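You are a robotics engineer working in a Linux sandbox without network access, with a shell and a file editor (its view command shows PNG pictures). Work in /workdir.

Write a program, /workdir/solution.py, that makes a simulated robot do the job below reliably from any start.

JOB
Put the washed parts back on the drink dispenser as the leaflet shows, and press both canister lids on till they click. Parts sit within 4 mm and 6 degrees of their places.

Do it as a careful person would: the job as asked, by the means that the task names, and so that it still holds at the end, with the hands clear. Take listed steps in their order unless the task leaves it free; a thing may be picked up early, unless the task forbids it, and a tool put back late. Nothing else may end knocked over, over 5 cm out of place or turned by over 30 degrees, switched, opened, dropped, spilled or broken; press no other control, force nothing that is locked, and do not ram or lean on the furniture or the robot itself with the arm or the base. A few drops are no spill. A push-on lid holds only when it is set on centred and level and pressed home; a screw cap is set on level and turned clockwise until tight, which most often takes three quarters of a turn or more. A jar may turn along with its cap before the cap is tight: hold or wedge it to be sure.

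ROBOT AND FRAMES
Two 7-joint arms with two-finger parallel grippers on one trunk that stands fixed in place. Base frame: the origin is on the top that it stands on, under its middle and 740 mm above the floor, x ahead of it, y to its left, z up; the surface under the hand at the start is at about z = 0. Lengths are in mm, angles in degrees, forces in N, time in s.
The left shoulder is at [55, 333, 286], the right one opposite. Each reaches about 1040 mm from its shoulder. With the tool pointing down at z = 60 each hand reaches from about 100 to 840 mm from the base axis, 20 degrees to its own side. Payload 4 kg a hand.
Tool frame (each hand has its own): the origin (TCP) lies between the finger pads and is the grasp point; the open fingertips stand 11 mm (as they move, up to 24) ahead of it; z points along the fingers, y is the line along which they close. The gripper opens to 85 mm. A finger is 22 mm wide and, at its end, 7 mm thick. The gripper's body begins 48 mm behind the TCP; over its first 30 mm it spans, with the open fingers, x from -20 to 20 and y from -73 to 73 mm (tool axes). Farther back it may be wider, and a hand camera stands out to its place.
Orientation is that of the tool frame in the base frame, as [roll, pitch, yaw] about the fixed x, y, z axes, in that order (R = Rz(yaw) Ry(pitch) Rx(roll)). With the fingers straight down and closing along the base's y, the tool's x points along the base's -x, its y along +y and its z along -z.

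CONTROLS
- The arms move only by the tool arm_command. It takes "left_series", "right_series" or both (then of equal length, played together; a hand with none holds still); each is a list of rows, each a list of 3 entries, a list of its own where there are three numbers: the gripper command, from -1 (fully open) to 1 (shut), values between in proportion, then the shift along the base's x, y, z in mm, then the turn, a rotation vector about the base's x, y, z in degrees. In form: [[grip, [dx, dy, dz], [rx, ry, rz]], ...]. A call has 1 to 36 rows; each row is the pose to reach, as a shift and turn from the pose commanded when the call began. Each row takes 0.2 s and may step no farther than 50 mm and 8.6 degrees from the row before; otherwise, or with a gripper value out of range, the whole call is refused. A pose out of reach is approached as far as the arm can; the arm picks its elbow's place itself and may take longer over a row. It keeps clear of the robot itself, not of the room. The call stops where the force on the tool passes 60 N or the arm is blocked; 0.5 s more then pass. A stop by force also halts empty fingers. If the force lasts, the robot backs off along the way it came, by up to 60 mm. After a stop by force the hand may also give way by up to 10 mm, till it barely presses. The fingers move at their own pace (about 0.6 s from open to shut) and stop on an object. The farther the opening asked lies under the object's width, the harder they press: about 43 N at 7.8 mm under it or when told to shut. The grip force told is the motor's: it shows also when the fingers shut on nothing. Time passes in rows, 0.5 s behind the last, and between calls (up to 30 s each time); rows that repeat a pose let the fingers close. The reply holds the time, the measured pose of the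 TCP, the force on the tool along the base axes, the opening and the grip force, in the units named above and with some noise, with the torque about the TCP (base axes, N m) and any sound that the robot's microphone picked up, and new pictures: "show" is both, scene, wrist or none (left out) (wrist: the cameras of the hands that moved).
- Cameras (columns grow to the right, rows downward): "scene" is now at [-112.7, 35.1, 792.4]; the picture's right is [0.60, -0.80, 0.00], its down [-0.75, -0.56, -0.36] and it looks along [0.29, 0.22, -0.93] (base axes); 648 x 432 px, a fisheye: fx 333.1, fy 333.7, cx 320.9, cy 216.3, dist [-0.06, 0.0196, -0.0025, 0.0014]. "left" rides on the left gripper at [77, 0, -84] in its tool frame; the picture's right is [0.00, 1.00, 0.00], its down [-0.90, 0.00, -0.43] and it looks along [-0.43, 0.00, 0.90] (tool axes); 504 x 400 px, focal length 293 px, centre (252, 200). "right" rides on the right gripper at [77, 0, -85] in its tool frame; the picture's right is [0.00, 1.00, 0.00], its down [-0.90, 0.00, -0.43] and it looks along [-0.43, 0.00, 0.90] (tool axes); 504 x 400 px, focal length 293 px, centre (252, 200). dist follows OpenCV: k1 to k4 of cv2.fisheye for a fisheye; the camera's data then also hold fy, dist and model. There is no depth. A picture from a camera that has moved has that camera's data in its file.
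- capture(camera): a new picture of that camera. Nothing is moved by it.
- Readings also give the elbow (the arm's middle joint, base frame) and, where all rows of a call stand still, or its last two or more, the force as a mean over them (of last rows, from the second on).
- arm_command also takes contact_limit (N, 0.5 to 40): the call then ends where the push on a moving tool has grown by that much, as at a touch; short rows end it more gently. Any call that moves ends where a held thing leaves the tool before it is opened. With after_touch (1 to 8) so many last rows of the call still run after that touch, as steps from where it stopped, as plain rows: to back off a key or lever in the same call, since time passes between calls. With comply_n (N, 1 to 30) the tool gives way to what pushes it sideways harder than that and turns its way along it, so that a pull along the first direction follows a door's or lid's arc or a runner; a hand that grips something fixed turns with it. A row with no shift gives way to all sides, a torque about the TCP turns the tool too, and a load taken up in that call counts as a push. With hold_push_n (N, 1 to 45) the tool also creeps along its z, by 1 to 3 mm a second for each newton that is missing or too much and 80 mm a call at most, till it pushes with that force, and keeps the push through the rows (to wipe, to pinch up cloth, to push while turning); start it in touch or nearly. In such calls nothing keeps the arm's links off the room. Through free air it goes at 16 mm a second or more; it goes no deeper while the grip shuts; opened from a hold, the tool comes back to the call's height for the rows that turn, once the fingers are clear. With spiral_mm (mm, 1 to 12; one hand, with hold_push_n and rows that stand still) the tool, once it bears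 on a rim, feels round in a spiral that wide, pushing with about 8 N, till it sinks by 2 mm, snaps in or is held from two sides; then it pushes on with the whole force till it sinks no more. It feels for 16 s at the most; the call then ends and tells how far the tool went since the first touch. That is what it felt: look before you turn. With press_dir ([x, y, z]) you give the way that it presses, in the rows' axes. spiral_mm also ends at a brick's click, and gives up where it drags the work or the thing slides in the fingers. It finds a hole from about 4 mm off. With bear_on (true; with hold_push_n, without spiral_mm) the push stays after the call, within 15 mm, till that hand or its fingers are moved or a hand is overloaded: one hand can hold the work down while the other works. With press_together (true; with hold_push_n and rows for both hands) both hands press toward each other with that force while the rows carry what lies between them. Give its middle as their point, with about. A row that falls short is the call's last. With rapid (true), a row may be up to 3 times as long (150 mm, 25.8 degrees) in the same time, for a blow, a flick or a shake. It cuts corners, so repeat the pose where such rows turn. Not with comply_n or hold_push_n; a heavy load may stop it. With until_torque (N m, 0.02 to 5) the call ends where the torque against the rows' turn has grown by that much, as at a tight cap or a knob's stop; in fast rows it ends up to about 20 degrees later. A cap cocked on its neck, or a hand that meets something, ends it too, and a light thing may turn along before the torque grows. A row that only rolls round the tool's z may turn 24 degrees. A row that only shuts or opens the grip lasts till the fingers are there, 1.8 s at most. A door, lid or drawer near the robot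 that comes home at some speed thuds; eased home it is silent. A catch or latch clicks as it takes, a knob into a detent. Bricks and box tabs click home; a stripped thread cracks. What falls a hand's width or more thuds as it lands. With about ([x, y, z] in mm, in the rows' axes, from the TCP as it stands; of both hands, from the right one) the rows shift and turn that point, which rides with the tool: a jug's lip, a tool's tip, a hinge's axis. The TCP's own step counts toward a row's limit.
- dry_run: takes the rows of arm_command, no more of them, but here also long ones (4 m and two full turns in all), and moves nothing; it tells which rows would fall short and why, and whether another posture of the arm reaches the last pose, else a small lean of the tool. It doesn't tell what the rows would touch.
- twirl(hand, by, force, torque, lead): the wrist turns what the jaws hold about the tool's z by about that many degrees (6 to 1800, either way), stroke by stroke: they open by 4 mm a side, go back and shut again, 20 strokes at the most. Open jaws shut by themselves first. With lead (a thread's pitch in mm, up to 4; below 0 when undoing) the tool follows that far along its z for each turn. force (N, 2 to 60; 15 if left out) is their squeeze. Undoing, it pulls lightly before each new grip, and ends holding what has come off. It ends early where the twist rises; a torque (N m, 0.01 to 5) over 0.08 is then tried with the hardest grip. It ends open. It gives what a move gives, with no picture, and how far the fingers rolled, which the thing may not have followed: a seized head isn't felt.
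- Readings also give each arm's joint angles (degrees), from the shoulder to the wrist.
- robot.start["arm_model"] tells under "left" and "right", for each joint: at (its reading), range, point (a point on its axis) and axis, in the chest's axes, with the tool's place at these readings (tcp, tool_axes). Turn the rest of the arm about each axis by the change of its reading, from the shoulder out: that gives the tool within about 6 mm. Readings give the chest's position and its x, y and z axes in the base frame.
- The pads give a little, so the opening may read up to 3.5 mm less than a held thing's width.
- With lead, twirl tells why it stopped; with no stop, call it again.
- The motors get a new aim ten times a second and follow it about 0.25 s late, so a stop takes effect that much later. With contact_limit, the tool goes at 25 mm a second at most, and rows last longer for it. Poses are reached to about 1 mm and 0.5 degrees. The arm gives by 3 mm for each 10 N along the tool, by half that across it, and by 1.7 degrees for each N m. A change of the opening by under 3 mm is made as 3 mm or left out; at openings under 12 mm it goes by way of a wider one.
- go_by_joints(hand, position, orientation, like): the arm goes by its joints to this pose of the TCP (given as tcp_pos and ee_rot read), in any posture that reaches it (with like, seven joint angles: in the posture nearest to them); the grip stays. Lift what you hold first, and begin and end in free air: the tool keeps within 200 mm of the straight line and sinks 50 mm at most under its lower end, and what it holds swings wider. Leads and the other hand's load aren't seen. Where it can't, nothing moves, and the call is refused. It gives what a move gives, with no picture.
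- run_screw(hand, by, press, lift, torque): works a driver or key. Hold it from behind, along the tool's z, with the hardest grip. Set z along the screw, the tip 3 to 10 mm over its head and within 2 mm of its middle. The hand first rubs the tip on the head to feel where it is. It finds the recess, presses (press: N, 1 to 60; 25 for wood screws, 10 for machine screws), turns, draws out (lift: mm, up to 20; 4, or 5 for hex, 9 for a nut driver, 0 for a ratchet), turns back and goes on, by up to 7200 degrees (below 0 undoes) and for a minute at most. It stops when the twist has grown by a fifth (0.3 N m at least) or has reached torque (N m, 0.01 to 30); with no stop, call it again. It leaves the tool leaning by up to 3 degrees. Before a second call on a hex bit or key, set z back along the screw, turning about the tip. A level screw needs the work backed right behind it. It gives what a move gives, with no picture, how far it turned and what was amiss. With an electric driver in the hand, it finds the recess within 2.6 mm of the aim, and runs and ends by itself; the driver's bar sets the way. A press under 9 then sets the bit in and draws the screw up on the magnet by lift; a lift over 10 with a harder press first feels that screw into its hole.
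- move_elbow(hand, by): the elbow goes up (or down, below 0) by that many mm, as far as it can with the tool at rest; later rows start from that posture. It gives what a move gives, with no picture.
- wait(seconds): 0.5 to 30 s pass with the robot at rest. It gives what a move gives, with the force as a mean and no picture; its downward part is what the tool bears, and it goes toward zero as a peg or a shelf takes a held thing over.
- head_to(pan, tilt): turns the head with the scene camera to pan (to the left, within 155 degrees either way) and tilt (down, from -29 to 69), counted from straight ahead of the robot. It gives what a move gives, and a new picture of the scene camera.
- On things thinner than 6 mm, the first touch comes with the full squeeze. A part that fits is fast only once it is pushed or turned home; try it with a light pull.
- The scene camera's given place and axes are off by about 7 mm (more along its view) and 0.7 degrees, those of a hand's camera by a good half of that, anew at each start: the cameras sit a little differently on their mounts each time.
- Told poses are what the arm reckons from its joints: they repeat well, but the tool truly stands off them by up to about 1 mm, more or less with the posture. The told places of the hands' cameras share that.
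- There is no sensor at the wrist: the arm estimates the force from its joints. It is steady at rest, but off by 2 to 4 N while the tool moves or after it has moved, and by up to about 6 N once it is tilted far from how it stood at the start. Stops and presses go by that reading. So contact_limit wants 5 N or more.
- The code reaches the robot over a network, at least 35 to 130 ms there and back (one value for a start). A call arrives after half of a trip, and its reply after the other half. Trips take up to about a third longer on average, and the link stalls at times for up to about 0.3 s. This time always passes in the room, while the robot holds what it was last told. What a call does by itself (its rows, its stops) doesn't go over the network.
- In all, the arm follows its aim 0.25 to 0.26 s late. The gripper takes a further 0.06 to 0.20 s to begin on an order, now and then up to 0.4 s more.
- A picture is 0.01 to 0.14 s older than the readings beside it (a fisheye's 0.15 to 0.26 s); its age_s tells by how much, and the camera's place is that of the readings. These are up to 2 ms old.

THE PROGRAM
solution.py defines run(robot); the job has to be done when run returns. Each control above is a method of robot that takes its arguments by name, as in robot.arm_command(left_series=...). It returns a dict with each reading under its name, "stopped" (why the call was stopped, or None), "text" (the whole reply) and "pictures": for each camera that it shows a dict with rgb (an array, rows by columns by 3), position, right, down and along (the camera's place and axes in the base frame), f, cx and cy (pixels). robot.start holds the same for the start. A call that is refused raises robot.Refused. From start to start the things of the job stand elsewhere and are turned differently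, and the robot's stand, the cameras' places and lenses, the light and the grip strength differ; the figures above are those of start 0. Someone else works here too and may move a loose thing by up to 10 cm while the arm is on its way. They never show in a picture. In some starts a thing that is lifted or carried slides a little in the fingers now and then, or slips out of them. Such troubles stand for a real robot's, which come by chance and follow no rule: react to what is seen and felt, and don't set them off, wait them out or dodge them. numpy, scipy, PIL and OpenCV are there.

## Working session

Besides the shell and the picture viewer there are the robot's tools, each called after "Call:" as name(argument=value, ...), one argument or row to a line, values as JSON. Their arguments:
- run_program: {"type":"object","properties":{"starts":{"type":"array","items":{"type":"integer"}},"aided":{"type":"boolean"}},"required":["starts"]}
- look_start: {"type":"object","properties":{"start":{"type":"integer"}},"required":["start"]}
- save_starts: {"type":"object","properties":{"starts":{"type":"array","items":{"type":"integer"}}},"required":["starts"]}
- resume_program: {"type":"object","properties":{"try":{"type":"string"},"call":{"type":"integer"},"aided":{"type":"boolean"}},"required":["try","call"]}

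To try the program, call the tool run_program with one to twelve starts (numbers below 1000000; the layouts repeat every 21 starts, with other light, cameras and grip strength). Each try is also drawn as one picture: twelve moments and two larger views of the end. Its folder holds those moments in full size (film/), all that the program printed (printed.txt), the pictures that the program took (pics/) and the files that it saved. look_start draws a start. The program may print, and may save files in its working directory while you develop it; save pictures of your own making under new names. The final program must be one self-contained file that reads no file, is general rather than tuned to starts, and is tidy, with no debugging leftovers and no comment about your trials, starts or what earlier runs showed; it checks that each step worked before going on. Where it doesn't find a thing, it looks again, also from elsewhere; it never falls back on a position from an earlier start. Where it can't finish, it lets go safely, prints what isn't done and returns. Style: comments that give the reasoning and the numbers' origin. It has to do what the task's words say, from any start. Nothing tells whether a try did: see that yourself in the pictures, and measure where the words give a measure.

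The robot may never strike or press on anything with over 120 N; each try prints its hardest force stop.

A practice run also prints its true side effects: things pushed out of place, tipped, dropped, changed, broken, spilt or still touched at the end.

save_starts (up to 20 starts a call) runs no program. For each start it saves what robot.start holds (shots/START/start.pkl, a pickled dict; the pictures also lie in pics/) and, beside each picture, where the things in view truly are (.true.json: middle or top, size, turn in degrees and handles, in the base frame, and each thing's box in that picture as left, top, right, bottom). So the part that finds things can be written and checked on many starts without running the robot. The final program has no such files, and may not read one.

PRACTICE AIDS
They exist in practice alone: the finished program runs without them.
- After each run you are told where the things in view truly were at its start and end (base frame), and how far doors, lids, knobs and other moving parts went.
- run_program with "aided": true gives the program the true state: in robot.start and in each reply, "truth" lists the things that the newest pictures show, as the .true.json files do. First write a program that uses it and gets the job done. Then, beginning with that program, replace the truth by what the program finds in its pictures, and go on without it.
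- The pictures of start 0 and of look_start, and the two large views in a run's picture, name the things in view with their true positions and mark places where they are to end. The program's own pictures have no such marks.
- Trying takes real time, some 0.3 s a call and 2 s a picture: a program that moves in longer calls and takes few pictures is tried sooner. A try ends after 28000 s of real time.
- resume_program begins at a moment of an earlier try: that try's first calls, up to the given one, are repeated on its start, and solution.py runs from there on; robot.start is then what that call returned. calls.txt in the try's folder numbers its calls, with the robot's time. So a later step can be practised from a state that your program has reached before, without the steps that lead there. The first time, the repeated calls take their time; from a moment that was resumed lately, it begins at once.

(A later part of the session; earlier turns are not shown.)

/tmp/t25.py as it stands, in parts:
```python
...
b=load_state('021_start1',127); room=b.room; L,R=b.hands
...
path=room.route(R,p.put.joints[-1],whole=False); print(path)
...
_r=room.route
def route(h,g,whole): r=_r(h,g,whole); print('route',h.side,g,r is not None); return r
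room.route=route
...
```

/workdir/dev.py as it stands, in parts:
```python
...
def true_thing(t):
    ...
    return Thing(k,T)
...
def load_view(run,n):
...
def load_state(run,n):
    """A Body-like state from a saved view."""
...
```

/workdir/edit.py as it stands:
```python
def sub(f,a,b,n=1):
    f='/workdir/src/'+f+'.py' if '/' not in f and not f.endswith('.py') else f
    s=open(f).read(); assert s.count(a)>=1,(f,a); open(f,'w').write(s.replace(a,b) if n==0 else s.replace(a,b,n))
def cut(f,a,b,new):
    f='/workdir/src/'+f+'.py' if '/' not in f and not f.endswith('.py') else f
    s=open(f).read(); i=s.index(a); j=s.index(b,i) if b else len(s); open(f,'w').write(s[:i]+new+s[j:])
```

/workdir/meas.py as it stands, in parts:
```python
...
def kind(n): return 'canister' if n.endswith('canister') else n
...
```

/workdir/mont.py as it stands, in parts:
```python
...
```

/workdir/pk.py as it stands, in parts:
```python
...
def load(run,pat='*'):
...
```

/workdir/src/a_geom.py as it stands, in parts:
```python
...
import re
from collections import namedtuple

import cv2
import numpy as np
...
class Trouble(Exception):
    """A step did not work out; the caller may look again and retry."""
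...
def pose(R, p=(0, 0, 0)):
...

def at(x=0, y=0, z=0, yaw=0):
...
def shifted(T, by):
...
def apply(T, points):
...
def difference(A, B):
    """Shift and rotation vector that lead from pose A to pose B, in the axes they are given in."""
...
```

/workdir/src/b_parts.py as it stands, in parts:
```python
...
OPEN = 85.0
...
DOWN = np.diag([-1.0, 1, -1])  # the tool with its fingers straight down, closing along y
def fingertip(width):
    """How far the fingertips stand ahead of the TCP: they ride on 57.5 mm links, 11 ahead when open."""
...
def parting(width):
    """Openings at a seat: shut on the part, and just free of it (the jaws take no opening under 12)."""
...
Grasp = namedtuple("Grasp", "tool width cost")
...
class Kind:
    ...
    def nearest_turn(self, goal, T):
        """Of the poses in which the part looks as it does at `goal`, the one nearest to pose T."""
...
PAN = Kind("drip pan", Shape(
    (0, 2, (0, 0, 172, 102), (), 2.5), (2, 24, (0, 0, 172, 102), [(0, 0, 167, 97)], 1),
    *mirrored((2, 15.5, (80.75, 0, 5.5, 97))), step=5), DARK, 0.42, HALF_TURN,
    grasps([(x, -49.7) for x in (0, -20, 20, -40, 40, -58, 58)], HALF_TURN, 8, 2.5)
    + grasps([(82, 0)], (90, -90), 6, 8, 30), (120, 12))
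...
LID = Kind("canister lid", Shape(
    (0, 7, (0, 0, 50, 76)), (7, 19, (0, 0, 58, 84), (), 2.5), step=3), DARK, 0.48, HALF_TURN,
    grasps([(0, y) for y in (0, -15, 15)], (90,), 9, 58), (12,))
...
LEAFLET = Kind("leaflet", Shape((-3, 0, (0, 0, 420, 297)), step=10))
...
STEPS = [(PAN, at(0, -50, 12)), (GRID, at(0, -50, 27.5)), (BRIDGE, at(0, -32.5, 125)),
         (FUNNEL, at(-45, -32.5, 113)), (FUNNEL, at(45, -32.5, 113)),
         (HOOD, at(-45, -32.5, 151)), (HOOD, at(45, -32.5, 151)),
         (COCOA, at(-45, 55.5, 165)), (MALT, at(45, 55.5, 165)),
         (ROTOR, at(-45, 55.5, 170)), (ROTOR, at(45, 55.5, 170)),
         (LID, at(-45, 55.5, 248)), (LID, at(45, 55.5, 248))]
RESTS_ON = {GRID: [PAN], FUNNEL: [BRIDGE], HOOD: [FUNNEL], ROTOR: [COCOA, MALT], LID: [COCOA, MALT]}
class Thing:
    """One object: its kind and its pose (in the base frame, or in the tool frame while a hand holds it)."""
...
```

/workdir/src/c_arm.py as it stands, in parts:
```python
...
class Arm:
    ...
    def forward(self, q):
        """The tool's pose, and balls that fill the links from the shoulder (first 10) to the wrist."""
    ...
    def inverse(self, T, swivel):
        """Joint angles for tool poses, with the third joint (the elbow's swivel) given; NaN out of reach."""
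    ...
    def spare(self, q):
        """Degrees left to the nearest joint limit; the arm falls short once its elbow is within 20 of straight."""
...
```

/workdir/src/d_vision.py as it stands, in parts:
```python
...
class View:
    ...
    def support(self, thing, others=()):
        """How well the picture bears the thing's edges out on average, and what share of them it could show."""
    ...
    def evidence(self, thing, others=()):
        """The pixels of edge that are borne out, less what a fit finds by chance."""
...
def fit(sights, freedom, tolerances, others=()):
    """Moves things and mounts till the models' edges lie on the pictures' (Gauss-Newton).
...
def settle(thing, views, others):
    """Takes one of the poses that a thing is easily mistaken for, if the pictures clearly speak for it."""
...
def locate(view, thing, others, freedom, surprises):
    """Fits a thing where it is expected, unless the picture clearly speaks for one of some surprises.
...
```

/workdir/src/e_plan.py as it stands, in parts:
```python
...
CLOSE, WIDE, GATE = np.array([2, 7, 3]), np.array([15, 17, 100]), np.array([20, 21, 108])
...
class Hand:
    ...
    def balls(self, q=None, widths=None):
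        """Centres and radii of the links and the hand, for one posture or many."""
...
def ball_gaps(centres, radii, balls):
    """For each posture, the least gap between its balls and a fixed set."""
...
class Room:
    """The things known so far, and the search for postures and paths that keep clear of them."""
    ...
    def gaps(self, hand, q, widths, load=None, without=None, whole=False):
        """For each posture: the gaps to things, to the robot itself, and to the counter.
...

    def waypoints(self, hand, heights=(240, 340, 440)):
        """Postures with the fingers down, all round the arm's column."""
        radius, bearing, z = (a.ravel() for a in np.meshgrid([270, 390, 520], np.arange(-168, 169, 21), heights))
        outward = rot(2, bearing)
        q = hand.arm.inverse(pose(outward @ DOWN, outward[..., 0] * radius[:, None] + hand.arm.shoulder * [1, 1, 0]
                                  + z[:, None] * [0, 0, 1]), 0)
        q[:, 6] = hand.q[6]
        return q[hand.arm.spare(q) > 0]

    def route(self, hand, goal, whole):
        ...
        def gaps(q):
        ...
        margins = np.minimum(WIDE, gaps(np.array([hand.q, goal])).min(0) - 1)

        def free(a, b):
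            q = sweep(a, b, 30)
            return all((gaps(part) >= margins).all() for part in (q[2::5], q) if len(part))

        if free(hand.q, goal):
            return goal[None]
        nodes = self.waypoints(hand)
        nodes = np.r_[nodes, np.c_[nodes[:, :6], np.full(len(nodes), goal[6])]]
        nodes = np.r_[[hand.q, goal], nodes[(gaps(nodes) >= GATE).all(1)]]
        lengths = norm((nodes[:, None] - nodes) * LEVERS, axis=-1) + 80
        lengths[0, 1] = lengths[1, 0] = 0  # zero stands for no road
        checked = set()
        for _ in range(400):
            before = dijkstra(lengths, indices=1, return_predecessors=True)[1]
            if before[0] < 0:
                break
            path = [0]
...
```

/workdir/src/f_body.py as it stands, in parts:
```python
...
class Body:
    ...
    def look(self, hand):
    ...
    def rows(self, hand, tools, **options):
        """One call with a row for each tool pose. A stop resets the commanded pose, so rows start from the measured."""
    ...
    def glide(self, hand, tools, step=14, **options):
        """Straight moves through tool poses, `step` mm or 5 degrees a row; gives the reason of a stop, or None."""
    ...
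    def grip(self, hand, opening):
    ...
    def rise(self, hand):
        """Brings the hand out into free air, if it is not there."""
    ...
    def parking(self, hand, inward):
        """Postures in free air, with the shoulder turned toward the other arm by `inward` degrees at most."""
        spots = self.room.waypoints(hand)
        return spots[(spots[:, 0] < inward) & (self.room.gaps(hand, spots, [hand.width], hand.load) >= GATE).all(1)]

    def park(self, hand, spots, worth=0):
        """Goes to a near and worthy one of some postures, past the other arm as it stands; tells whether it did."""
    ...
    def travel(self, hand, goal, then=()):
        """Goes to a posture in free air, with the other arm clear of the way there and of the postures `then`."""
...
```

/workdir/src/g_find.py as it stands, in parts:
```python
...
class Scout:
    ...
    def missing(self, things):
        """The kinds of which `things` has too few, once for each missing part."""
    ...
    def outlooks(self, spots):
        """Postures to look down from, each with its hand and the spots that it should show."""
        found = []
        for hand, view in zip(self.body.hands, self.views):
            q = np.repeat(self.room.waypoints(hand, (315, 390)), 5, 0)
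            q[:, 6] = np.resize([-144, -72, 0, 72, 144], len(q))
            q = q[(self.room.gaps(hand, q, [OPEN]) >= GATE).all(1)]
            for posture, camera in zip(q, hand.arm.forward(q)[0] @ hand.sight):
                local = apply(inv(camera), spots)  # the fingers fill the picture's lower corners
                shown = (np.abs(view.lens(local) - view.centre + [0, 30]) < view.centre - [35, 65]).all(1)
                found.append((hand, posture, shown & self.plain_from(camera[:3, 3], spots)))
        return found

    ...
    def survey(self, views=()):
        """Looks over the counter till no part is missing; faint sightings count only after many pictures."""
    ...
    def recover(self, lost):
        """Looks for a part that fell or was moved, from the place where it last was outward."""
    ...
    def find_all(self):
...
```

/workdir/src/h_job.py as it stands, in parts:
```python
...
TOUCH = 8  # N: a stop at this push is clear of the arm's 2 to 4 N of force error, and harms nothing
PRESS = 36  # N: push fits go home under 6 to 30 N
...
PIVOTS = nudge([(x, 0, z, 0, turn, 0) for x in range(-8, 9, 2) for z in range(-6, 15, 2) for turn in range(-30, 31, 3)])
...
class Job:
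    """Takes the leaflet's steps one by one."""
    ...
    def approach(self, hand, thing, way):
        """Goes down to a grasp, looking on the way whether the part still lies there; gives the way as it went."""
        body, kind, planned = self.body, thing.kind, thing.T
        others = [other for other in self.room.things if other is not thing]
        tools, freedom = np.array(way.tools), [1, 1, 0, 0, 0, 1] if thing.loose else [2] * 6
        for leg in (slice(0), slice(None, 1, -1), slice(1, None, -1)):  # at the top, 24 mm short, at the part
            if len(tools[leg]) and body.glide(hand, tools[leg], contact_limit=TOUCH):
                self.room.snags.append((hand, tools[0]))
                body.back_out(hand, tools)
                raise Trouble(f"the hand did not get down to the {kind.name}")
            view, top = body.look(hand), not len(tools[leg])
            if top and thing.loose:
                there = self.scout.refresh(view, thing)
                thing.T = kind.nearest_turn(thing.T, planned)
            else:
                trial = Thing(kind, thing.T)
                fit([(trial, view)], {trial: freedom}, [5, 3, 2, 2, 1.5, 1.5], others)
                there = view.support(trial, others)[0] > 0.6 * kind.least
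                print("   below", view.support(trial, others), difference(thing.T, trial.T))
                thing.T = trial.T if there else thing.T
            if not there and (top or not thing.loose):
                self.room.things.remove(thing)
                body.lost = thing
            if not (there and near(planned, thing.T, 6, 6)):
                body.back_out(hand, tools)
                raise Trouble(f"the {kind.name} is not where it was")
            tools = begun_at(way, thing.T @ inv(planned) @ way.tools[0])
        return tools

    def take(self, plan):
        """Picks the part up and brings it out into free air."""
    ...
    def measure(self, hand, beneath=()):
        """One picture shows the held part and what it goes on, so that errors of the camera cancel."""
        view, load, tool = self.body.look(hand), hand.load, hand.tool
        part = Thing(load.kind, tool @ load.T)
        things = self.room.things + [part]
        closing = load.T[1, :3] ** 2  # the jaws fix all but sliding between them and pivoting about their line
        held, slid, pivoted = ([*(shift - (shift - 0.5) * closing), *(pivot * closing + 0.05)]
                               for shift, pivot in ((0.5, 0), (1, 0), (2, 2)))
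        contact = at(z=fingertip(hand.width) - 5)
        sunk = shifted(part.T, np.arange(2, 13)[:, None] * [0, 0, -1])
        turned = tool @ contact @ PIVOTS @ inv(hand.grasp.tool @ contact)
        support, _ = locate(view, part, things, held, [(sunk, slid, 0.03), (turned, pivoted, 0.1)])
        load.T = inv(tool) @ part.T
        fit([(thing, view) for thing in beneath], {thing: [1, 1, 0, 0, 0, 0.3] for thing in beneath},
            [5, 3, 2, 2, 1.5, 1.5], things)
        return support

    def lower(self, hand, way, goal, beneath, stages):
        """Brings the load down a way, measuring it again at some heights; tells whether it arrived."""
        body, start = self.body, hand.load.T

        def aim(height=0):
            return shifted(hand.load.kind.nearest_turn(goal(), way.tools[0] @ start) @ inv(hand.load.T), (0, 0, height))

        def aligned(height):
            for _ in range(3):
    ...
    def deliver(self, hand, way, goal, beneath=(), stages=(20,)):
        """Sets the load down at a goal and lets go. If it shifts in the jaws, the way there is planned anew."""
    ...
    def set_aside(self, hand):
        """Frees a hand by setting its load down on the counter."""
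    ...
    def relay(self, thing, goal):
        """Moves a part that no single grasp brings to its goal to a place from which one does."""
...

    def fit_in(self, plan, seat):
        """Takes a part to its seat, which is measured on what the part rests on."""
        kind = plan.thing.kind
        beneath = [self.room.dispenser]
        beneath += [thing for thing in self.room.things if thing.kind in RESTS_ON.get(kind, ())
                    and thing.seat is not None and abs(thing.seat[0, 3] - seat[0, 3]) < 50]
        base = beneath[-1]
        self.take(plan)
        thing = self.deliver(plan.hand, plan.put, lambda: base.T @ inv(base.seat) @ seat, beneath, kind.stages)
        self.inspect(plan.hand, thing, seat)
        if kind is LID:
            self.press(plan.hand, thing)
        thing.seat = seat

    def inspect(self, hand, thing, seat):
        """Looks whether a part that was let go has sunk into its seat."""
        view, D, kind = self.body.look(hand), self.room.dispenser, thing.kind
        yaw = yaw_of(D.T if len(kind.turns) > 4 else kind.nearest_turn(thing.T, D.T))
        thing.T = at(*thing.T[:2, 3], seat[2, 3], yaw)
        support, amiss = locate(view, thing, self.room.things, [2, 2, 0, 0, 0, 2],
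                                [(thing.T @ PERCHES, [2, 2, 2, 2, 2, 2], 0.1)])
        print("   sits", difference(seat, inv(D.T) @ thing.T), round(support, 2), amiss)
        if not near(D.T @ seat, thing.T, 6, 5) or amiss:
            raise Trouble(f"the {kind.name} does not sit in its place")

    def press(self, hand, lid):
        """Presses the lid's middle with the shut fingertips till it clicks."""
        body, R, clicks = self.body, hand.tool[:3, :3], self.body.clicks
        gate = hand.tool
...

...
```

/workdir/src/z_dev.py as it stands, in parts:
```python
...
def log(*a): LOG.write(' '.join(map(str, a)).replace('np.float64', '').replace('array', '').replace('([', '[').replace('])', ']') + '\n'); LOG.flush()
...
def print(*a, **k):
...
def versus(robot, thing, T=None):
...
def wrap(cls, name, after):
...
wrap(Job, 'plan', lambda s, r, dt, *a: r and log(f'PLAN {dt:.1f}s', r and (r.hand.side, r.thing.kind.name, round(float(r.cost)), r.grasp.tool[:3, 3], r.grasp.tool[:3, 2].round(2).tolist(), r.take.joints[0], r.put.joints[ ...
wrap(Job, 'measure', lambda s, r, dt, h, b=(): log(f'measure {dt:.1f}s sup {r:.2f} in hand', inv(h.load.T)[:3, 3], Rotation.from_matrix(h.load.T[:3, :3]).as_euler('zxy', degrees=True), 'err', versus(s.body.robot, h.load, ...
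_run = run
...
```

```bash
cd /workdir; cat >> /tmp/t25.py <<'E'
print('----')
centres, radii = R.balls(post, [OPEN])
fine = np.c_[centres.reshape(-1, 3), np.tile(radii, len(post))]
coarse = fine[fine[:, 3] > 20] + [0, 0, 0, 20]
ld=np.c_[R.arm.forward(post)[0][:, :3, 3], np.full(len(post), 120)]
print(ld.round())
sp=np.r_[[L.q],b.parking(L,50)]; c,r=L.balls(sp)
print(np.c_[sp[:,:4],L.arm.forward(sp)[0][:,:3,3],ball_gaps(c[:,5:],r[5:],coarse),ball_gaps(c[:,5:],r[5:],ld),ball_gaps(c,r,fine)])
E
python3 /tmp/t25.py | sed -n '/----/,$p'
```

```text
----
[[ 578. -329.  441.  120.]
 [ 580. -300.  428.  120.]
 [ 579. -271.  416.  120.]
 [ 577. -242.  404.  120.]
 [ 573. -213.  392.  120.]
 [ 567. -184.  380.  120.]
 [ 559. -156.  369.  120.]
 [ 550. -128.  357.  120.]
 [ 539. -101.  346.  120.]
 [ 526.  -74.  336.  120.]
 [ 511.  -48.  325.  120.]
 [ 495.  -22.  315.  120.]
 [ 495.  -22.  279.  120.]
 [ 495.  -22.  315.  120.]]
[[ 19.8  11.1  -1.4  69.6 424.9 189.6 440.1  -9.9  40.   10.1]
 [ 41.8  10.9   0.   88.2 349.8  68.9 340.  -26.3  27.7  -6.3]
 [ 41.8  10.9   0.   69.8 349.8  68.9 440.  -32.6  40.  -12.6]
 [ 41.9  29.3   0.   61.3 446.4 -18.  340.  -90.8 -81.2 -70.8]
 [ 41.9  32.3   0.   37.6 446.4 -18.  440.  -94.2 -12.4 -74.2]
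 [ 20.8  15.1   0.  101.8 424.1 190.1 240.  -11.2  33.9   8.8]
 [ 20.8  10.9   0.   88.2 424.1 190.1 340.   -4.9  40.   15.1]
 [ 20.8  10.9   0.   69.8 424.1 190.1 440.   -9.3  40.   10.7]
 [ 20.9  31.6   0.   76.  545.5 143.5 240.  -59.2  -8.2 -39.2]
 [ 20.9  29.3   0.   61.3 545.5 143.5 340.  -62.4  20.6 -42.4]
 [ 20.9  32.3   0.   37.6 545.5 143.5 440.  -72.4  40.  -52.4]]
```

```bash
cd /workdir; python3 - <<'E'
from edit import *
sub('f_body','''        spots = self.room.waypoints(hand)
        return spots[(spots[:, 0] < inward) & (self.room.gaps(hand, spots, [hand.width], hand.load) >= GATE).all(1)]
''','''        spots = self.room.waypoints(hand, (240, 340, 440, 560, 660), (hand.q[6], -90, 0, 90))
        spots = spots[spots[:, 0] < inward]
        return spots[(self.room.gaps(hand, spots, [hand.width], hand.load) >= GATE).all(1)]
''')
cut('e_plan','    def waypoints(','    def route(','''    def waypoints(self, hand, heights, rolls):
        """Postures with the fingers down, all round the arm's column, for some angles of the last joint."""
        grid = itertools.product((270, 390, 520), range(-168, 169, 21), heights, rolls)
        radius, bearing, z, roll = np.array(list(grid)).T
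        tools = shifted(at(z=z, yaw=bearing) @ pose(DOWN, radius[:, None] * [1, 0, 0]), hand.arm.shoulder * [1, 1, 0])
        q = hand.arm.inverse(tools, 0)
        q[:, 6] = roll
        return q[hand.arm.spare(q) > 0]

''')
sub('e_plan','''        nodes = self.waypoints(hand)
        nodes = np.r_[nodes, np.c_[nodes[:, :6], np.full(len(nodes), goal[6])]]
''','''        nodes = self.waypoints(hand, (240, 340, 440), (hand.q[6], goal[6]))
''')
sub('g_find','''            q = np.repeat(self.room.waypoints(hand, (315, 390)), 5, 0)
            q[:, 6] = np.resize([-144, -72, 0, 72, 144], len(q))
''','''            q = self.room.waypoints(hand, (315, 390), (-144, -72, 0, 72, 144))
''')
E
sed -i 's/^w=room.waypoints.*//' /tmp/t25.py; python3 /tmp/t25.py | sed -n '1,/----/p'; python3 /tmp/t12.py "list(range(21))"
```

```text
[ 19.8  11.1  -1.4  69.6   0.3  99.3 140.6] [424.4 189.3 440.1] [ 45.   55.5 248. ]
[  44.8   45.6    0.    47.7   17.3  103.5 -133.2] [  44.8   45.6    0.    41.2   17.9  109.8 -131.2]
[[  44.8   45.6    0.    41.2   17.9  109.8 -131.2]]
False
[[ 31.7  40.  415.6]]
----
0 [270. 300.]:  pan:r45/12 gri:r36/0 bri:r9/0 fun:l32/12 fun:l33/12 hoo:l28/12 hoo:l30/12 can:l19/0 can:l25/12 rot:l23/0 rot:l23/0 lid:l26/0 lid:r24/0 9s
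1 [450. -80.]:  pan:[913.   9.]r64/36>[650. 170.](11s)l29/0 gri:l21/12 bri:r21/12 fun:r26/0 fun:r26/0 hoo:l24/0 hoo:l24/0 can:l33/0 can:l22/0 rot:l22/0 rot:l39/0 lid:r25/0 lid:r34/24 25s
2 [270. 350.]:  pan:r60/12 gri:r42/0 bri:l21/12 fun:l31/12 fun:l32/12 hoo:l28/12 hoo:l48/36 can:l36/0 can:l22/0 rot:l24/0 rot:l24/0 lid:l26/0 lid:l26/0 8s
3 [320. 650.]:  pan:l39/12 gri:l25/12 bri:l22/0 fun:l26/0 fun:l36/24 hoo:l23/0 hoo:l23/0 can:l40/0 can:[482.6 903.1]l46/12>[520. 750.](23s)l19/0 rot:l24/0 rot:l30/12 lid:l23/0 lid:l35/24 29s
4 [270. 600.]:  pan:l42/24 gri:l37/12 bri:[259. 442.]r29/24>[370. 350.](4s)l13/0 fun:l25/0 fun:l36/24 hoo:l23/0 hoo:l28/12 can:l11/0 can:l19/0 rot:l22/0 rot:[ 124. 1123.]l24/24>[220. 850.](3s)l22/0 lid:l24/0 lid:l24/0 13s
5 [320. 350.]:  pan:r36/12 gri:r21/12 bri:l18/12 fun:l27/0 fun:l29/0 hoo:l23/0 hoo:l24/0 can:l37/0 can:l20/0 rot:l22/0 rot:l22/0 lid:l24/0 lid:l24/0 7s
6 [320. 350.]:  pan:r37/12 gri:r20/12 bri:l17/0 fun:l27/0 fun:l28/0 hoo:l23/0 hoo:l28/12 can:l15/0 can:l22/0 rot:l23/0 rot:l30/12 lid:l25/0 lid:l48/24 9s
7 [270. 600.]:  pan:l44/24 gri:l52/48 bri:[224. 430.]r27/24>[320. 400.](4s)l22/0 fun:l25/0 fun:l26/0 ? ? can:l12/0 can:l25/0 rot:l25/0 rot:l38/12 lid:l23/0 lid:l23/0 8s
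8 [320. 650.]:  pan:l36/12 gri:l19/0 bri:l23/12 fun:l25/0 fun:l29/12 hoo:l23/0 hoo:l46/36 can:l50/24 can:l17/0 rot:l23/0 rot:l23/0 lid:l22/0 lid:l29/12 5s
9 [320. 350.]:  pan:r36/12 gri:r20/12 bri:l19/12 fun:l27/0 fun:l31/12 hoo:l23/0 hoo:l24/0 can:l40/0 can:l19/0 rot:l22/0 rot:l22/0 lid:l23/0 lid:l23/0 7s
10 [320. 250.]:  pan:r33/0 gri:r20/0 bri:l19/12 fun:l28/0 fun:l26/0 hoo:l23/0 hoo:l39/24 can:l40/12 can:l19/0 rot:l23/0 rot:l24/0 lid:l24/0 lid:r21/0 9s
11 [320. 650.]:  pan:l42/24 gri:l47/24 bri:l15/0 fun:l29/12 fun:l30/12 hoo:l23/0 ? can:l35/0 can:l17/0 rot:[ 461. 1110.]l35/36>[320. 900.](3s)l23/0 ? lid:l22/0 lid:l44/0 7s
12 [270. 500.]:  pan:l42/24 gri:l47/0 bri:l32/12 fun:l26/0 fun:l29/12 hoo:l23/0 hoo:l26/0 can:l34/0 can:l17/0 rot:l23/0 rot:l23/0 lid:l23/0 lid:l23/0 6s
13 [270. 350.]:  pan:r61/12 gri:r42/0 bri:l22/12 fun:l31/12 fun:l32/12 hoo:l28/12 hoo:l37/12 can:l15/0 can:l23/0 rot:l23/0 rot:l24/0 lid:l24/0 lid:l26/0 8s
14 [320. 350.]:  pan:r41/12 gri:r20/12 bri:l18/12 fun:l27/0 fun:l31/12 hoo:l23/0 ? can:l12/0 can:l19/0 rot:l22/0 rot:l22/0 lid:l23/0 lid:l23/0 6s
15 [320. 450.]:  pan:r42/24 gri:l43/0 bri:l19/12 fun:l26/0 fun:l30/12 hoo:l23/0 hoo:r38/24 can:l10/0 can:l21/0 rot:l23/0 rot:l30/12 lid:l23/0 lid:l29/12 7s
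16 [320. 650.]:  pan:l42/24 gri:l38/24 bri:l31/0 fun:l25/0 fun:l37/24 hoo:l34/24 hoo:l35/24 can:l16/12 can:l17/0 rot:l23/0 rot:l41/12 lid:l22/0 lid:l41/12 5s
17 [270. 350.]:  pan:r57/12 gri:r41/0 bri:l20/12 fun:l30/12 fun:l31/12 hoo:l28/12 hoo:l31/12 can:l28/12 can:l20/0 rot:l22/0 rot:l22/0 lid:l24/0 lid:l24/0 7s
18 [320. 300.]:  pan:r31/0 gri:r20/0 bri:r22/12 fun:l28/0 ? hoo:l24/0 hoo:l32/12 can:l15/0 can:l22/0 rot:l23/0 rot:l23/0 lid:l24/0 lid:l24/0 7s
19 [320. 550.]:  pan:l57/24 gri:[262. 339.]r16/0>[320. 300.](6s)l29/0 bri:l42/24 fun:l26/0 ? hoo:l23/0 hoo:l23/0 can:l12/0 can:l18/0 rot:l22/0 rot:l29/12 lid:l22/0 lid:l24/0 11s
20 [270. 300.]:  pan:r46/24 gri:r53/0 bri:l19/12 fun:l31/12 fun:l31/12 hoo:l29/12 hoo:l28/12 can:l53/48 can:l18/0 rot:l22/0 rot:l22/0 lid:l23/0 lid:l23/0 8s
```

```bash
cd /workdir; python3 /tmp/t25.py | sed -n '/----/,$p' | tail -n +16 | sort -k8 -n | awk '{print}' | cut -c1-100 | tail -60 | awk 'NR%3==0'; python3 - <<'E'
import sys; sys.path.insert(0,'/workdir')
from dev import *
b=load_state('021_start1',127); room=b.room; L,R=b.hands
w=room.waypoints(L,(340,560,660),(0,)); w=w[(w[:,0]<30)&(w[:,0]>-5)]; print(np.c_[w,L.arm.forward(w)[0][:,:3,3],room.gaps(L,w,[L.width])]); print([(t.kind.name,t.T[:3,3]) for t in room.things if t.kind is LEAFLET])
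E
```

```text
 [ 20.8  15.1   0.  101.8 424.1 190.1 240.  -11.2  39.7   8.8]
 [ 20.9  31.6   0.   76.  545.5 143.5 240.  -59.2  -8.2 -39.2]
 [ 41.8  15.1   0.  101.8 349.8  68.9 240.  -26.4 -50.3  -8.7]
 [ 20.8  10.9   0.   88.2 424.1 190.1 340.   -4.9  40.   15.1]
 [ 20.9  29.3   0.   61.3 545.5 143.5 340.  -38.1  39.7 -18.1]
 [ 41.8  10.9   0.   88.2 349.8  68.9 340.  -26.3   9.7  -6.3]
 [ 41.8  10.9   0.   88.2 349.8  68.9 340.  -26.3  27.7  -6.3]
 [ 41.9  29.3   0.   61.3 446.4 -18.  340.  -90.8 -90.2 -70.8]
 [ 20.8  10.9   0.   69.8 424.1 190.1 440.   -9.3  40.   10.7]
 [ 20.9  32.3   0.   37.6 545.5 143.5 440.  -46.3  40.  -26.3]
 [ 20.9  32.3   0.   37.6 545.5 143.5 440.  -72.4  40.  -52.4]
 [ 41.8  10.9   0.   69.8 349.8  68.9 440.  -37.3  40.  -17.3]
 [ 41.9  32.3   0.   37.6 446.4 -18.  440.  -94.2 -13.8 -74.2]
[[ 19.8  11.1  -1.4  69.6 424.9 189.6 440.1  -9.9  40.   10.1]
[[ 20.7  -5.4   0.  105.5   0.   79.9   0.  312.1 233.1 340.   -9.7  40.  315.6]
 [ -0.3  -5.4   0.  105.5   0.   79.9   0.  330.  329.9 340.    2.4  40.  315.6]
 [ 20.8  10.9   0.   88.2   0.   80.9   0.  424.1 190.1 340.   32.5  40.  315.6]
 [ -0.2  10.9   0.   88.2   0.   80.9   0.  450.  329.9 340.    1.9  40.  315.6]
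 [ 20.9  29.3   0.   61.3   0.   89.4   0.  545.5 143.5 340.   40.   40.  315.6]
 [ -0.1  29.3   0.   61.3   0.   89.4   0.  580.  329.9 340.    1.6  40.  315.6]]
[('leaflet', array([771.7, 247.5, 126. ]))]
```

```bash
cd /workdir; python3 - <<'E'
from edit import *
sub('f_body','(240, 340, 440, 560, 660), (hand.q[6], -90, 0, 90))','(240, 340, 440), (hand.q[6], -90, 90), 7)')
sub('e_plan','def waypoints(self, hand, heights, rolls):','def waypoints(self, hand, heights, rolls, spacing=21):')
sub('e_plan','range(-168, 169, 21)','range(-168, 169, spacing)')
E
time python3 /tmp/t25.py | sed -n '1,/----/p'; grep -n "Refused\|REFUSED" runs/021*/log.txt | sed -e 's/position=.*like=//' | cut -c1-330 | head
```

```text
[ 19.8  11.1  -1.4  69.6   0.3  99.3 140.6] [424.4 189.3 440.1] [ 45.   55.5 248. ]
[  44.8   45.6    0.    47.7   17.3  103.5 -133.2] [  44.8   45.6    0.    41.2   17.9  109.8 -131.2]
[[  44.8   45.6    0.    41.2   17.9  109.8 -131.2]]
route left [  6.9  29.3   0.   61.3   0.   89.4 140.6] True
follow left [[  6.9  29.3   0.   61.3   0.   89.4 140.6]]
True
[[ 31.7  40.  415.6]]
----
runs/021_start1/log.txt:202:  REFUSED go_by_joints {'hand': 'left', 'position': [446.4, -18. , 440. ], 'orientation': [180. ,   0. , -78.7], 'like': [ 41.9,  32.3,   0. ,  37.6,   0. , 110.1,  36.8]} it found no way there; nothing moved
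runs/021_start4/log.txt:239:  REFUSED go_by_joints {'hand': 'right', 'position': [315.2, 349.8, 151.9], 'orientation': [-180.,   24.,  180.], 'like': [79.1, 64.4,  0. , 31.6, 23.9, 80.1, 97.5]} it found no way there; nothing moved
real	0m1.556s
user	0m1.524s
sys	0m0.248s
```

```bash
cd /workdir; cat > /tmp/t26.py <<'E'
import sys; sys.path.insert(0,'/workdir')
from dev import *
import collections
res=collections.defaultdict(list)
for run in sys.argv[1:]:
    n0=int(run.split('start')[1])
    for f in sorted(glob.glob(f'/workdir/runs/{run}/v*.pkl')):
        n=int(f[-7:-4]); d=pickle.load(open(f,'rb'))
        if d['side']=='scene' or not any(h[0]==d['side'] and h[4] for h in d['hands']): continue
        v=load_view(run,n); D=v.things[0]; k=v.held.kind
        loc=inv(D.T)@v.held.T; seats=[s for kk,s in STEPS if kk is k and norm((s-loc)[:2,3])<8]
        if not seats: continue
        seat=seats[0]; ben=[D]+[t for t in v.things if t.kind in RESTS_ON.get(k,()) and t.seat is not None and abs(t.seat[0,3]-seat[0,3])<50]
        things=v.things+[v.held]; h=loc[2,3]-seat[2,3]
        for t in ben:
            res[(k.name,t.kind.name[:6],'hi' if h>30 else 'mid' if h>4 else 'lo')].append((v.support(t,things)[1],v.evidence(t,things)))
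for k,r in sorted(res.items()):
    r=np.array(r); print(k,len(r),np.percentile(r[:,0],[0,50,100]).round(2).tolist(),np.percentile(r[:,1],[0,50,100]).round())
E
python3 /tmp/t26.py 021_start19 021_start1 021_start4 021_start15
```

```text
('bowl bridge', 'dispen', 'hi') 4 [0.35, 0.44, 0.45] [557. 678. 692.]
('bowl bridge', 'dispen', 'lo') 4 [0.25, 0.41, 0.47] [514. 565. 676.]
('bowl bridge', 'dispen', 'mid') 8 [0.23, 0.44, 0.55] [458. 669. 800.]
('canister lid', 'cocoa ', 'hi') 6 [0.32, 0.37, 0.43] [100. 164. 234.]
('canister lid', 'cocoa ', 'lo') 4 [0.14, 0.24, 0.26] [ 27. 120. 138.]
('canister lid', 'cocoa ', 'mid') 12 [0.24, 0.33, 0.36] [ 68. 131. 188.]
('canister lid', 'dispen', 'hi') 10 [0.18, 0.24, 0.37] [253. 333. 519.]
('canister lid', 'dispen', 'lo') 8 [0.17, 0.21, 0.42] [330. 421. 645.]
('canister lid', 'dispen', 'mid') 16 [0.17, 0.2, 0.41] [312. 383. 581.]
('canister lid', 'malt c', 'hi') 4 [0.27, 0.36, 0.39] [155. 237. 323.]
('canister lid', 'malt c', 'lo') 4 [0.14, 0.19, 0.25] [ 18. 115. 196.]
('canister lid', 'malt c', 'mid') 4 [0.24, 0.28, 0.35] [174. 223. 286.]
('cocoa canister', 'dispen', 'hi') 4 [0.33, 0.35, 0.36] [555. 670. 887.]
('cocoa canister', 'dispen', 'lo') 4 [0.3, 0.32, 0.34] [491. 814. 950.]
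('cocoa canister', 'dispen', 'mid') 6 [0.31, 0.32, 0.36] [478. 699. 916.]
('cup grid', 'dispen', 'lo') 4 [0.35, 0.37, 0.38] [280. 371. 741.]
('cup grid', 'dispen', 'mid') 9 [0.36, 0.39, 0.4] [274. 365. 675.]
('cup grid', 'drip p', 'lo') 4 [0.4, 0.43, 0.47] [177. 334. 544.]
('cup grid', 'drip p', 'mid') 9 [0.25, 0.33, 0.44] [ 13. 189. 480.]
('drip pan', 'dispen', 'hi') 23 [0.0, 0.07, 0.24] [ -0. 152. 321.]
('drip pan', 'dispen', 'lo') 4 [0.12, 0.13, 0.17] [131. 246. 430.]
('drip pan', 'dispen', 'mid') 10 [0.1, 0.13, 0.19] [ 75. 182. 411.]
('malt canister', 'dispen', 'hi') 4 [0.19, 0.27, 0.33] [344. 487. 528.]
('malt canister', 'dispen', 'lo') 4 [0.16, 0.28, 0.38] [340. 508. 682.]
('malt canister', 'dispen', 'mid') 7 [0.17, 0.31, 0.34] [370. 533. 610.]
('mixing funnel', 'bowl b', 'hi') 8 [0.31, 0.59, 0.84] [189. 295. 620.]
('mixing funnel', 'bowl b', 'lo') 8 [0.11, 0.43, 0.62] [137. 287. 616.]
('mixing funnel', 'bowl b', 'mid') 12 [0.2, 0.53, 0.69] [140. 272. 592.]
('mixing funnel', 'dispen', 'hi') 8 [0.34, 0.5, 0.54] [ 658.  857. 1156.]
('mixing funnel', 'dispen', 'lo') 8 [0.21, 0.35, 0.4] [416. 627. 770.]
('mixing funnel', 'dispen', 'mid') 12 [0.27, 0.43, 0.46] [ 670.  757. 1029.]
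('powder rotor', 'cocoa ', 'hi') 10 [0.8, 0.8, 0.82] [306. 471. 551.]
('powder rotor', 'cocoa ', 'lo') 4 [0.57, 0.58, 0.59] [-64. 299. 534.]
('powder rotor', 'cocoa ', 'mid') 11 [0.64, 0.65, 0.65] [194. 461. 644.]
('powder rotor', 'dispen', 'hi') 26 [0.11, 0.24, 0.3] [162. 308. 400.]
('powder rotor', 'dispen', 'lo') 8 [0.09, 0.25, 0.28] [257. 429. 535.]
('powder rotor', 'dispen', 'mid') 19 [0.0, 0.26, 0.28] [ -0. 386. 493.]
('powder rotor', 'malt c', 'hi') 16 [0.77, 0.81, 0.85] [310. 561. 634.]
('powder rotor', 'malt c', 'lo') 4 [0.54, 0.59, 0.6] [237. 355. 647.]
('powder rotor', 'malt c', 'mid') 8 [0.64, 0.65, 0.7] [423. 668. 750.]
('steam hood', 'dispen', 'hi') 8 [0.28, 0.41, 0.56] [ 640.  888. 1836.]
('steam hood', 'dispen', 'lo') 8 [0.25, 0.29, 0.44] [ 626.  913. 1664.]
('steam hood', 'dispen', 'mid') 19 [0.25, 0.32, 0.48] [ 729.  919. 1712.]
('steam hood', 'mixing', 'hi') 8 [0.15, 0.59, 0.71] [ 26. 199. 296.]
('steam hood', 'mixing', 'lo') 8 [0.12, 0.19, 0.26] [ 27.  65. 137.]
('steam hood', 'mixing', 'mid') 19 [0.12, 0.37, 0.49] [ 24. 154. 222.]
```

```bash
cd /workdir; python3 - <<'E'
from edit import *
sub('h_job','''                thing.T = kind.nearest_turn(thing.T, planned)
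''','''                thing.T = kind.nearest_turn(thing.T, planned)
                if self.room.gaps(hand, np.array(way.joints), [hand.width], without=thing)[:, 0].min() < 0:
                    raise Trouble(f"something has come to lie close to the {kind.name}")
''')
cut('h_job','''        turned = tool @ contact''','''    def lower(''','''        turned = tool @ contact @ PIVOTS @ inv(hand.grasp.tool @ contact)
        far = (turned * part.T)[:, :3, :3].sum((1, 2)) < 1 + 2 * np.cos(np.radians(8))
        # A small pivot can always be bent to fit a little better; a large one fits only if it is real.
        surprises = [(sunk, slid, 0.03), (turned[~far], pivoted, 0.1), (turned[far], pivoted, 0.04)]
        support, _ = locate(view, part, things, held, surprises)
        load.T = inv(tool) @ part.T
        for thing in beneath:
            before = thing.T
            fit([(thing, view)], {thing: [1, 1, 0, 0, 0, 0.3]}, [5, 3, 2, 2, 1.5, 1.5], things)
            if view.evidence(thing, things) < 50:  # a sliver that shows past the load would only mislead
                thing.T = before
        return support

''')
cut('h_job','''    def fit_in(''','''    def inspect(''','''    def preview(self, plan, things):
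        """Measures what a part will go on with the empty hand, from where it will bring the part."""
        self.body.grip(plan.hand, parting(plan.grasp.width)[1])
        self.body.travel(plan.hand, plan.put.joints[-1])
        view = self.body.look(plan.hand)
        fit([(thing, view) for thing in things], {thing: [3, 3, 0, 0, 0, 1] for thing in things},
            [6, 4, 3, 2, 1.5, 1.5], self.room.things)

    def fit_in(self, plan, seat, again):
        """Takes a part to its seat, which is measured on what the part rests on."""
        kind, clicks = plan.thing.kind, self.body.clicks
        beneath = [self.room.dispenser]
        beneath += [thing for thing in self.room.things if thing.kind in RESTS_ON.get(kind, ())
                    and thing.seat is not None and abs(thing.seat[0, 3] - seat[0, 3]) < 50]
        base = beneath[-1]
        if (kind is PAN or again) and plan.thing.loose:
            self.preview(plan, beneath)
        self.take(plan)
        watched = [] if kind is PAN else beneath  # the pan fills the picture
        thing = self.deliver(plan.hand, plan.put, lambda: base.T @ inv(base.seat) @ seat, watched, kind.stages)
        self.inspect(plan.hand, thing, seat)
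        if kind is LID:
            self.press(plan.hand, thing, clicks)
        thing.seat = seat

''')
sub('h_job','''        print("   sits"''','''        settle(thing, [view], self.room.things)
        print("   sits"''')
cut('h_job','''    def press(''',None,'''    def press(self, hand, lid, clicks):
        """Presses the lid's middle with the shut fingertips, till more than `clicks` clicks have been heard."""
        body, gate, R = self.body, hand.tool, hand.tool[:3, :3]
        body.grip(hand, 0)
        corner = R @ [11 * -np.sign(R[2, 0]) * (abs(R[2, 0]) > 0.1), 0, fingertip(0)]  # the lowest, if it leans
        touch = pose(R, apply(lid.T, np.array([0, 0, 19]))[0] - corner)
        body.glide(hand, [shifted(touch, (0, 0, 15)), shifted(touch, (0, 0, 4))], contact_limit=TOUCH)
        # The arm gives by 3 mm for each 10 N; 1 mm rows keep the push from overshooting.
        body.glide(hand, [shifted(touch, (0, 0, -15))], step=1, contact_limit=PRESS)
        print("pressed", hand.force, body.clicks - clicks)
        if body.clicks == clicks:
            body.rows(hand, [hand.tool] * 10, hold_push_n=45, press_dir=[0, 0, -1])
        body.glide(hand, [shifted(touch, (0, 0, 15)), gate])
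        if body.clicks == clicks:
            raise Trouble("the lid did not click")

    def free_hands(self):
        for hand in self.body.hands:
            self.body.rise(hand)
            if hand.load:
                self.set_aside(hand)

    def step(self, kind, seat):
        """One step of the leaflet; tells whether it is done. After any trouble, it goes on from what is then known."""
        for attempt in range(12):
            try:
                self.free_hands()
                if self.body.lost:
                    lost, self.body.lost = self.body.lost, None
                    self.scout.recover(lost)
                things = [thing for thing in self.room.things if thing.kind is kind and thing.seat is None]
                if not things:
                    self.scout.survey()
                    if kind in self.scout.missing(self.room.things):
                        print(f"the {kind.name} is not to be seen")
                        return False
                    continue
                things = [thing for thing in things if not thing.loose] or things  # one that lies amiss comes first
                goal = self.room.dispenser.T @ seat
                plan = self.plan(things, goal, kind.stages[0])
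                if plan:
                    self.fit_in(plan, seat, attempt > 0)
                    return True
                self.relay(min(things, key=lambda thing: norm(thing.T[:3, 3] - goal[:3, 3])), goal)
            except (Trouble, self.body.robot.Refused) as trouble:
                print(trouble)
        return False

    def stand_back(self):
        """Ends with both hands empty and away from the dispenser."""
        body = self.body
        with suppress(Trouble, body.robot.Refused):
            self.free_hands()
        for hand in body.hands:
            with suppress(Trouble, body.robot.Refused):
                if hand.load:  # no place was found for it: it is lowered till something bears it
                    body.glide(hand, [shifted(hand.tool, (0, 0, -hand.tool[2, 3]))], contact_limit=TOUCH)
                    hand.load = None
                    body.grip(hand, parting(hand.grasped)[1])
                    body.glide(hand, [shifted(hand.tool, (0, 0, 80))])
                if self.room.dispenser and norm((hand.tool - self.room.dispenser.T)[:2, 3]) < 220:
                    spots = body.parking(hand, 50)
                    apart = norm((hand.arm.forward(spots)[0] - self.room.dispenser.T)[:, :2, 3], axis=1)
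                    body.park(hand, spots[apart > 220])


def run(robot):
    job, steps = Job(robot), list(STEPS)
    try:
        job.scout.find_all()
        while steps and job.step(*steps[0]):
            steps.pop(0)
    except (Trouble, robot.Refused) as trouble:
        print(trouble)
    job.stand_back()
    print("Not done: " + ", ".join(kind.name for kind, _ in steps) if steps else "All parts are in place.")
''')
sub('a_geom','from collections import namedtuple\n','from collections import namedtuple\nfrom contextlib import suppress\n')
sub('z_dev',"wrap(Job, 'measure'","wrap(Job, 'preview', lambda s, r, dt, p, b: log('preview', *[(t.kind.name.split()[-1], (versus(s.body.robot, t) or [0])[0]) for t in b]))\nwrap(Job, 'measure'")
E
cat > /tmp/t27.py <<'E'
import sys; sys.path.insert(0,'/workdir')
import dev
from dev import *
from multiprocessing import Pool
dev.print=lambda *a,**k:None
def one(a):
    run,n=a; f=f'/workdir/runs/{run}/v{n:03d}.pkl'; d=pickle.load(open(f,'rb'))
    if d['side']=='scene' or not any(h[0]==d['side'] and h[4] for h in d['hands']): return
    v=load_view(run,n); k=v.held.kind
    c=[t for t in d['truth'] or [] if t['name']==k.name]
    if not c: return
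    t=min(c,key=lambda t:norm(true_thing(t).T[:3,3]-v.held.T[:3,3]))
    class H: pass
    h=H(); h.tool=v.tool; h.width=v.width; h.load=Thing(k,inv(v.tool)@v.held.T); h.grasp=Grasp(*d['grasp'])
    job=Job.__new__(Job); job.room=Room(); job.room.things=v.things; job.body=type('B',(),dict(look=lambda s,h:v))()
    before=h.load.T; s=job.measure(h); T=h.tool@h.load.T; tilt=np.degrees(np.arccos(min(1,T[2,2]))); piv=norm(difference(before,h.load.T)[3:])
    if abs(tilt-t['tilt'])>3 or piv>2: return f"{run} {n} {k.name} sup {s:.2f} tilt {tilt:.0f} true {t['tilt']} change {piv:.0f} err {(T-true_thing(t).T)[:3,3]}"
    return ''
jobs=[(run,int(f[-7:-4])) for run in sys.argv[1:] for f in sorted(glob.glob(f'/workdir/runs/{run}/v*.pkl'))]
with Pool(2) as p: r=[x for x in p.map(one,jobs) if x is not None]
print(len(r)); print('\n'.join(x for x in r if x))
E
time python3 /tmp/t27.py 021_start19 021_start1 021_start4 021_start15
```

```text
288
021_start19 14 drip pan sup 0.37 tilt 24 true 23 change 24 err [-0.9 -2.8 31.6]
021_start19 15 drip pan sup 0.49 tilt 5 true 2 change 5 err [ 0.9 -0.8 -9.1]
021_start19 16 drip pan sup 0.52 tilt 0 true 7 change 0 err [ 3.2 -0.8 -0.8]
021_start19 17 drip pan sup 0.47 tilt 0 true 7 change 0 err [ 2.8 -1.1 -0.3]
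021_start19 18 drip pan sup 0.49 tilt 1 true 6 change 0 err [ 2.9 -1.1 -1.6]
021_start19 23 drip pan sup 0.43 tilt 7 true 0 change 7 err [ 0.4 -3.5 -4.2]
021_start19 26 drip pan sup 0.36 tilt 21 true 20 change 21 err [ 0.1  3.9 30.2]
021_start19 36 drip pan sup 0.32 tilt 11 true 14 change 11 err [-2.7  0.7 18.2]
021_start19 37 drip pan sup 0.34 tilt 10 true 14 change 11 err [-1.6  0.  17.4]
021_start19 38 drip pan sup 0.32 tilt 11 true 14 change 11 err [-3.5  0.4 18.7]
021_start19 39 drip pan sup 0.34 tilt 0 true 13 change 0 err [ 1.5  1.1 20.9]
021_start19 40 drip pan sup 0.51 tilt 12 true 0 change 13 err [0.2 0.8 0.5]
021_start19 49 drip pan sup 0.67 tilt 11 true 0 change 11 err [-0.4 -0.9  5.3]
021_start19 130 powder rotor sup 0.49 tilt 2 true 0 change 3 err [ 0.2 -0.8  1.2]
021_start1 102 powder rotor sup 0.42 tilt 2 true 0 change 3 err [ 0.8 -0.6  1. ]
021_start4 29 cup grid sup 0.57 tilt 5 true 4 change 5 err [ 0.8 -0.3  4.7]
021_start4 30 cup grid sup 0.58 tilt 4 true 3 change 4 err [ 1.1 -0.9  4. ]
021_start4 31 cup grid sup 0.56 tilt 5 true 4 change 5 err [0.9 0.  4.8]
021_start4 89 malt canister sup 0.71 tilt 3 true 3 change 3 err [ 1.5 -0.2  4.2]
021_start4 116 powder rotor sup 0.44 tilt 2 true 0 change 2 err [-0.4 -1.8  1.9]
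021_start4 130 canister lid sup 0.56 tilt 9 true 3 change 9 err [-10.2  -0.9  -1.2]
021_start4 131 canister lid sup 0.60 tilt 0 true 5 change 0 err [ 9.  -1.5  0.9]
021_start4 132 canister lid sup 0.60 tilt 0 true 4 change 0 err [ 8.9 -0.7 -0.3]
021_start4 133 canister lid sup 0.60 tilt 0 true 5 change 0 err [ 9.4 -1.   1.1]
021_start4 134 canister lid sup 0.59 tilt 0 true 5 change 0 err [ 9.8 -1.7  1.2]
021_start4 135 canister lid sup 0.75 tilt 3 true 3 change 4 err [ 2.  -1.1  0.9]
021_start15 13 drip pan sup 0.35 tilt 12 true 0 change 12 err [ 0.6 -9.1 -7.6]
021_start15 95 powder rotor sup 0.43 tilt 2 true 0 change 2 err [ 0.7 -3.  -1.2]
021_start15 107 powder rotor sup 0.56 tilt 3 true 0 change 3 err [ 0.7 -4.2 -4.5]
021_start15 108 powder rotor sup 0.37 tilt 6 true 3 change 6 err [0.7 0.7 4. ]
real	0m41.221s
user	1m15.668s
sys	0m0.814s
```

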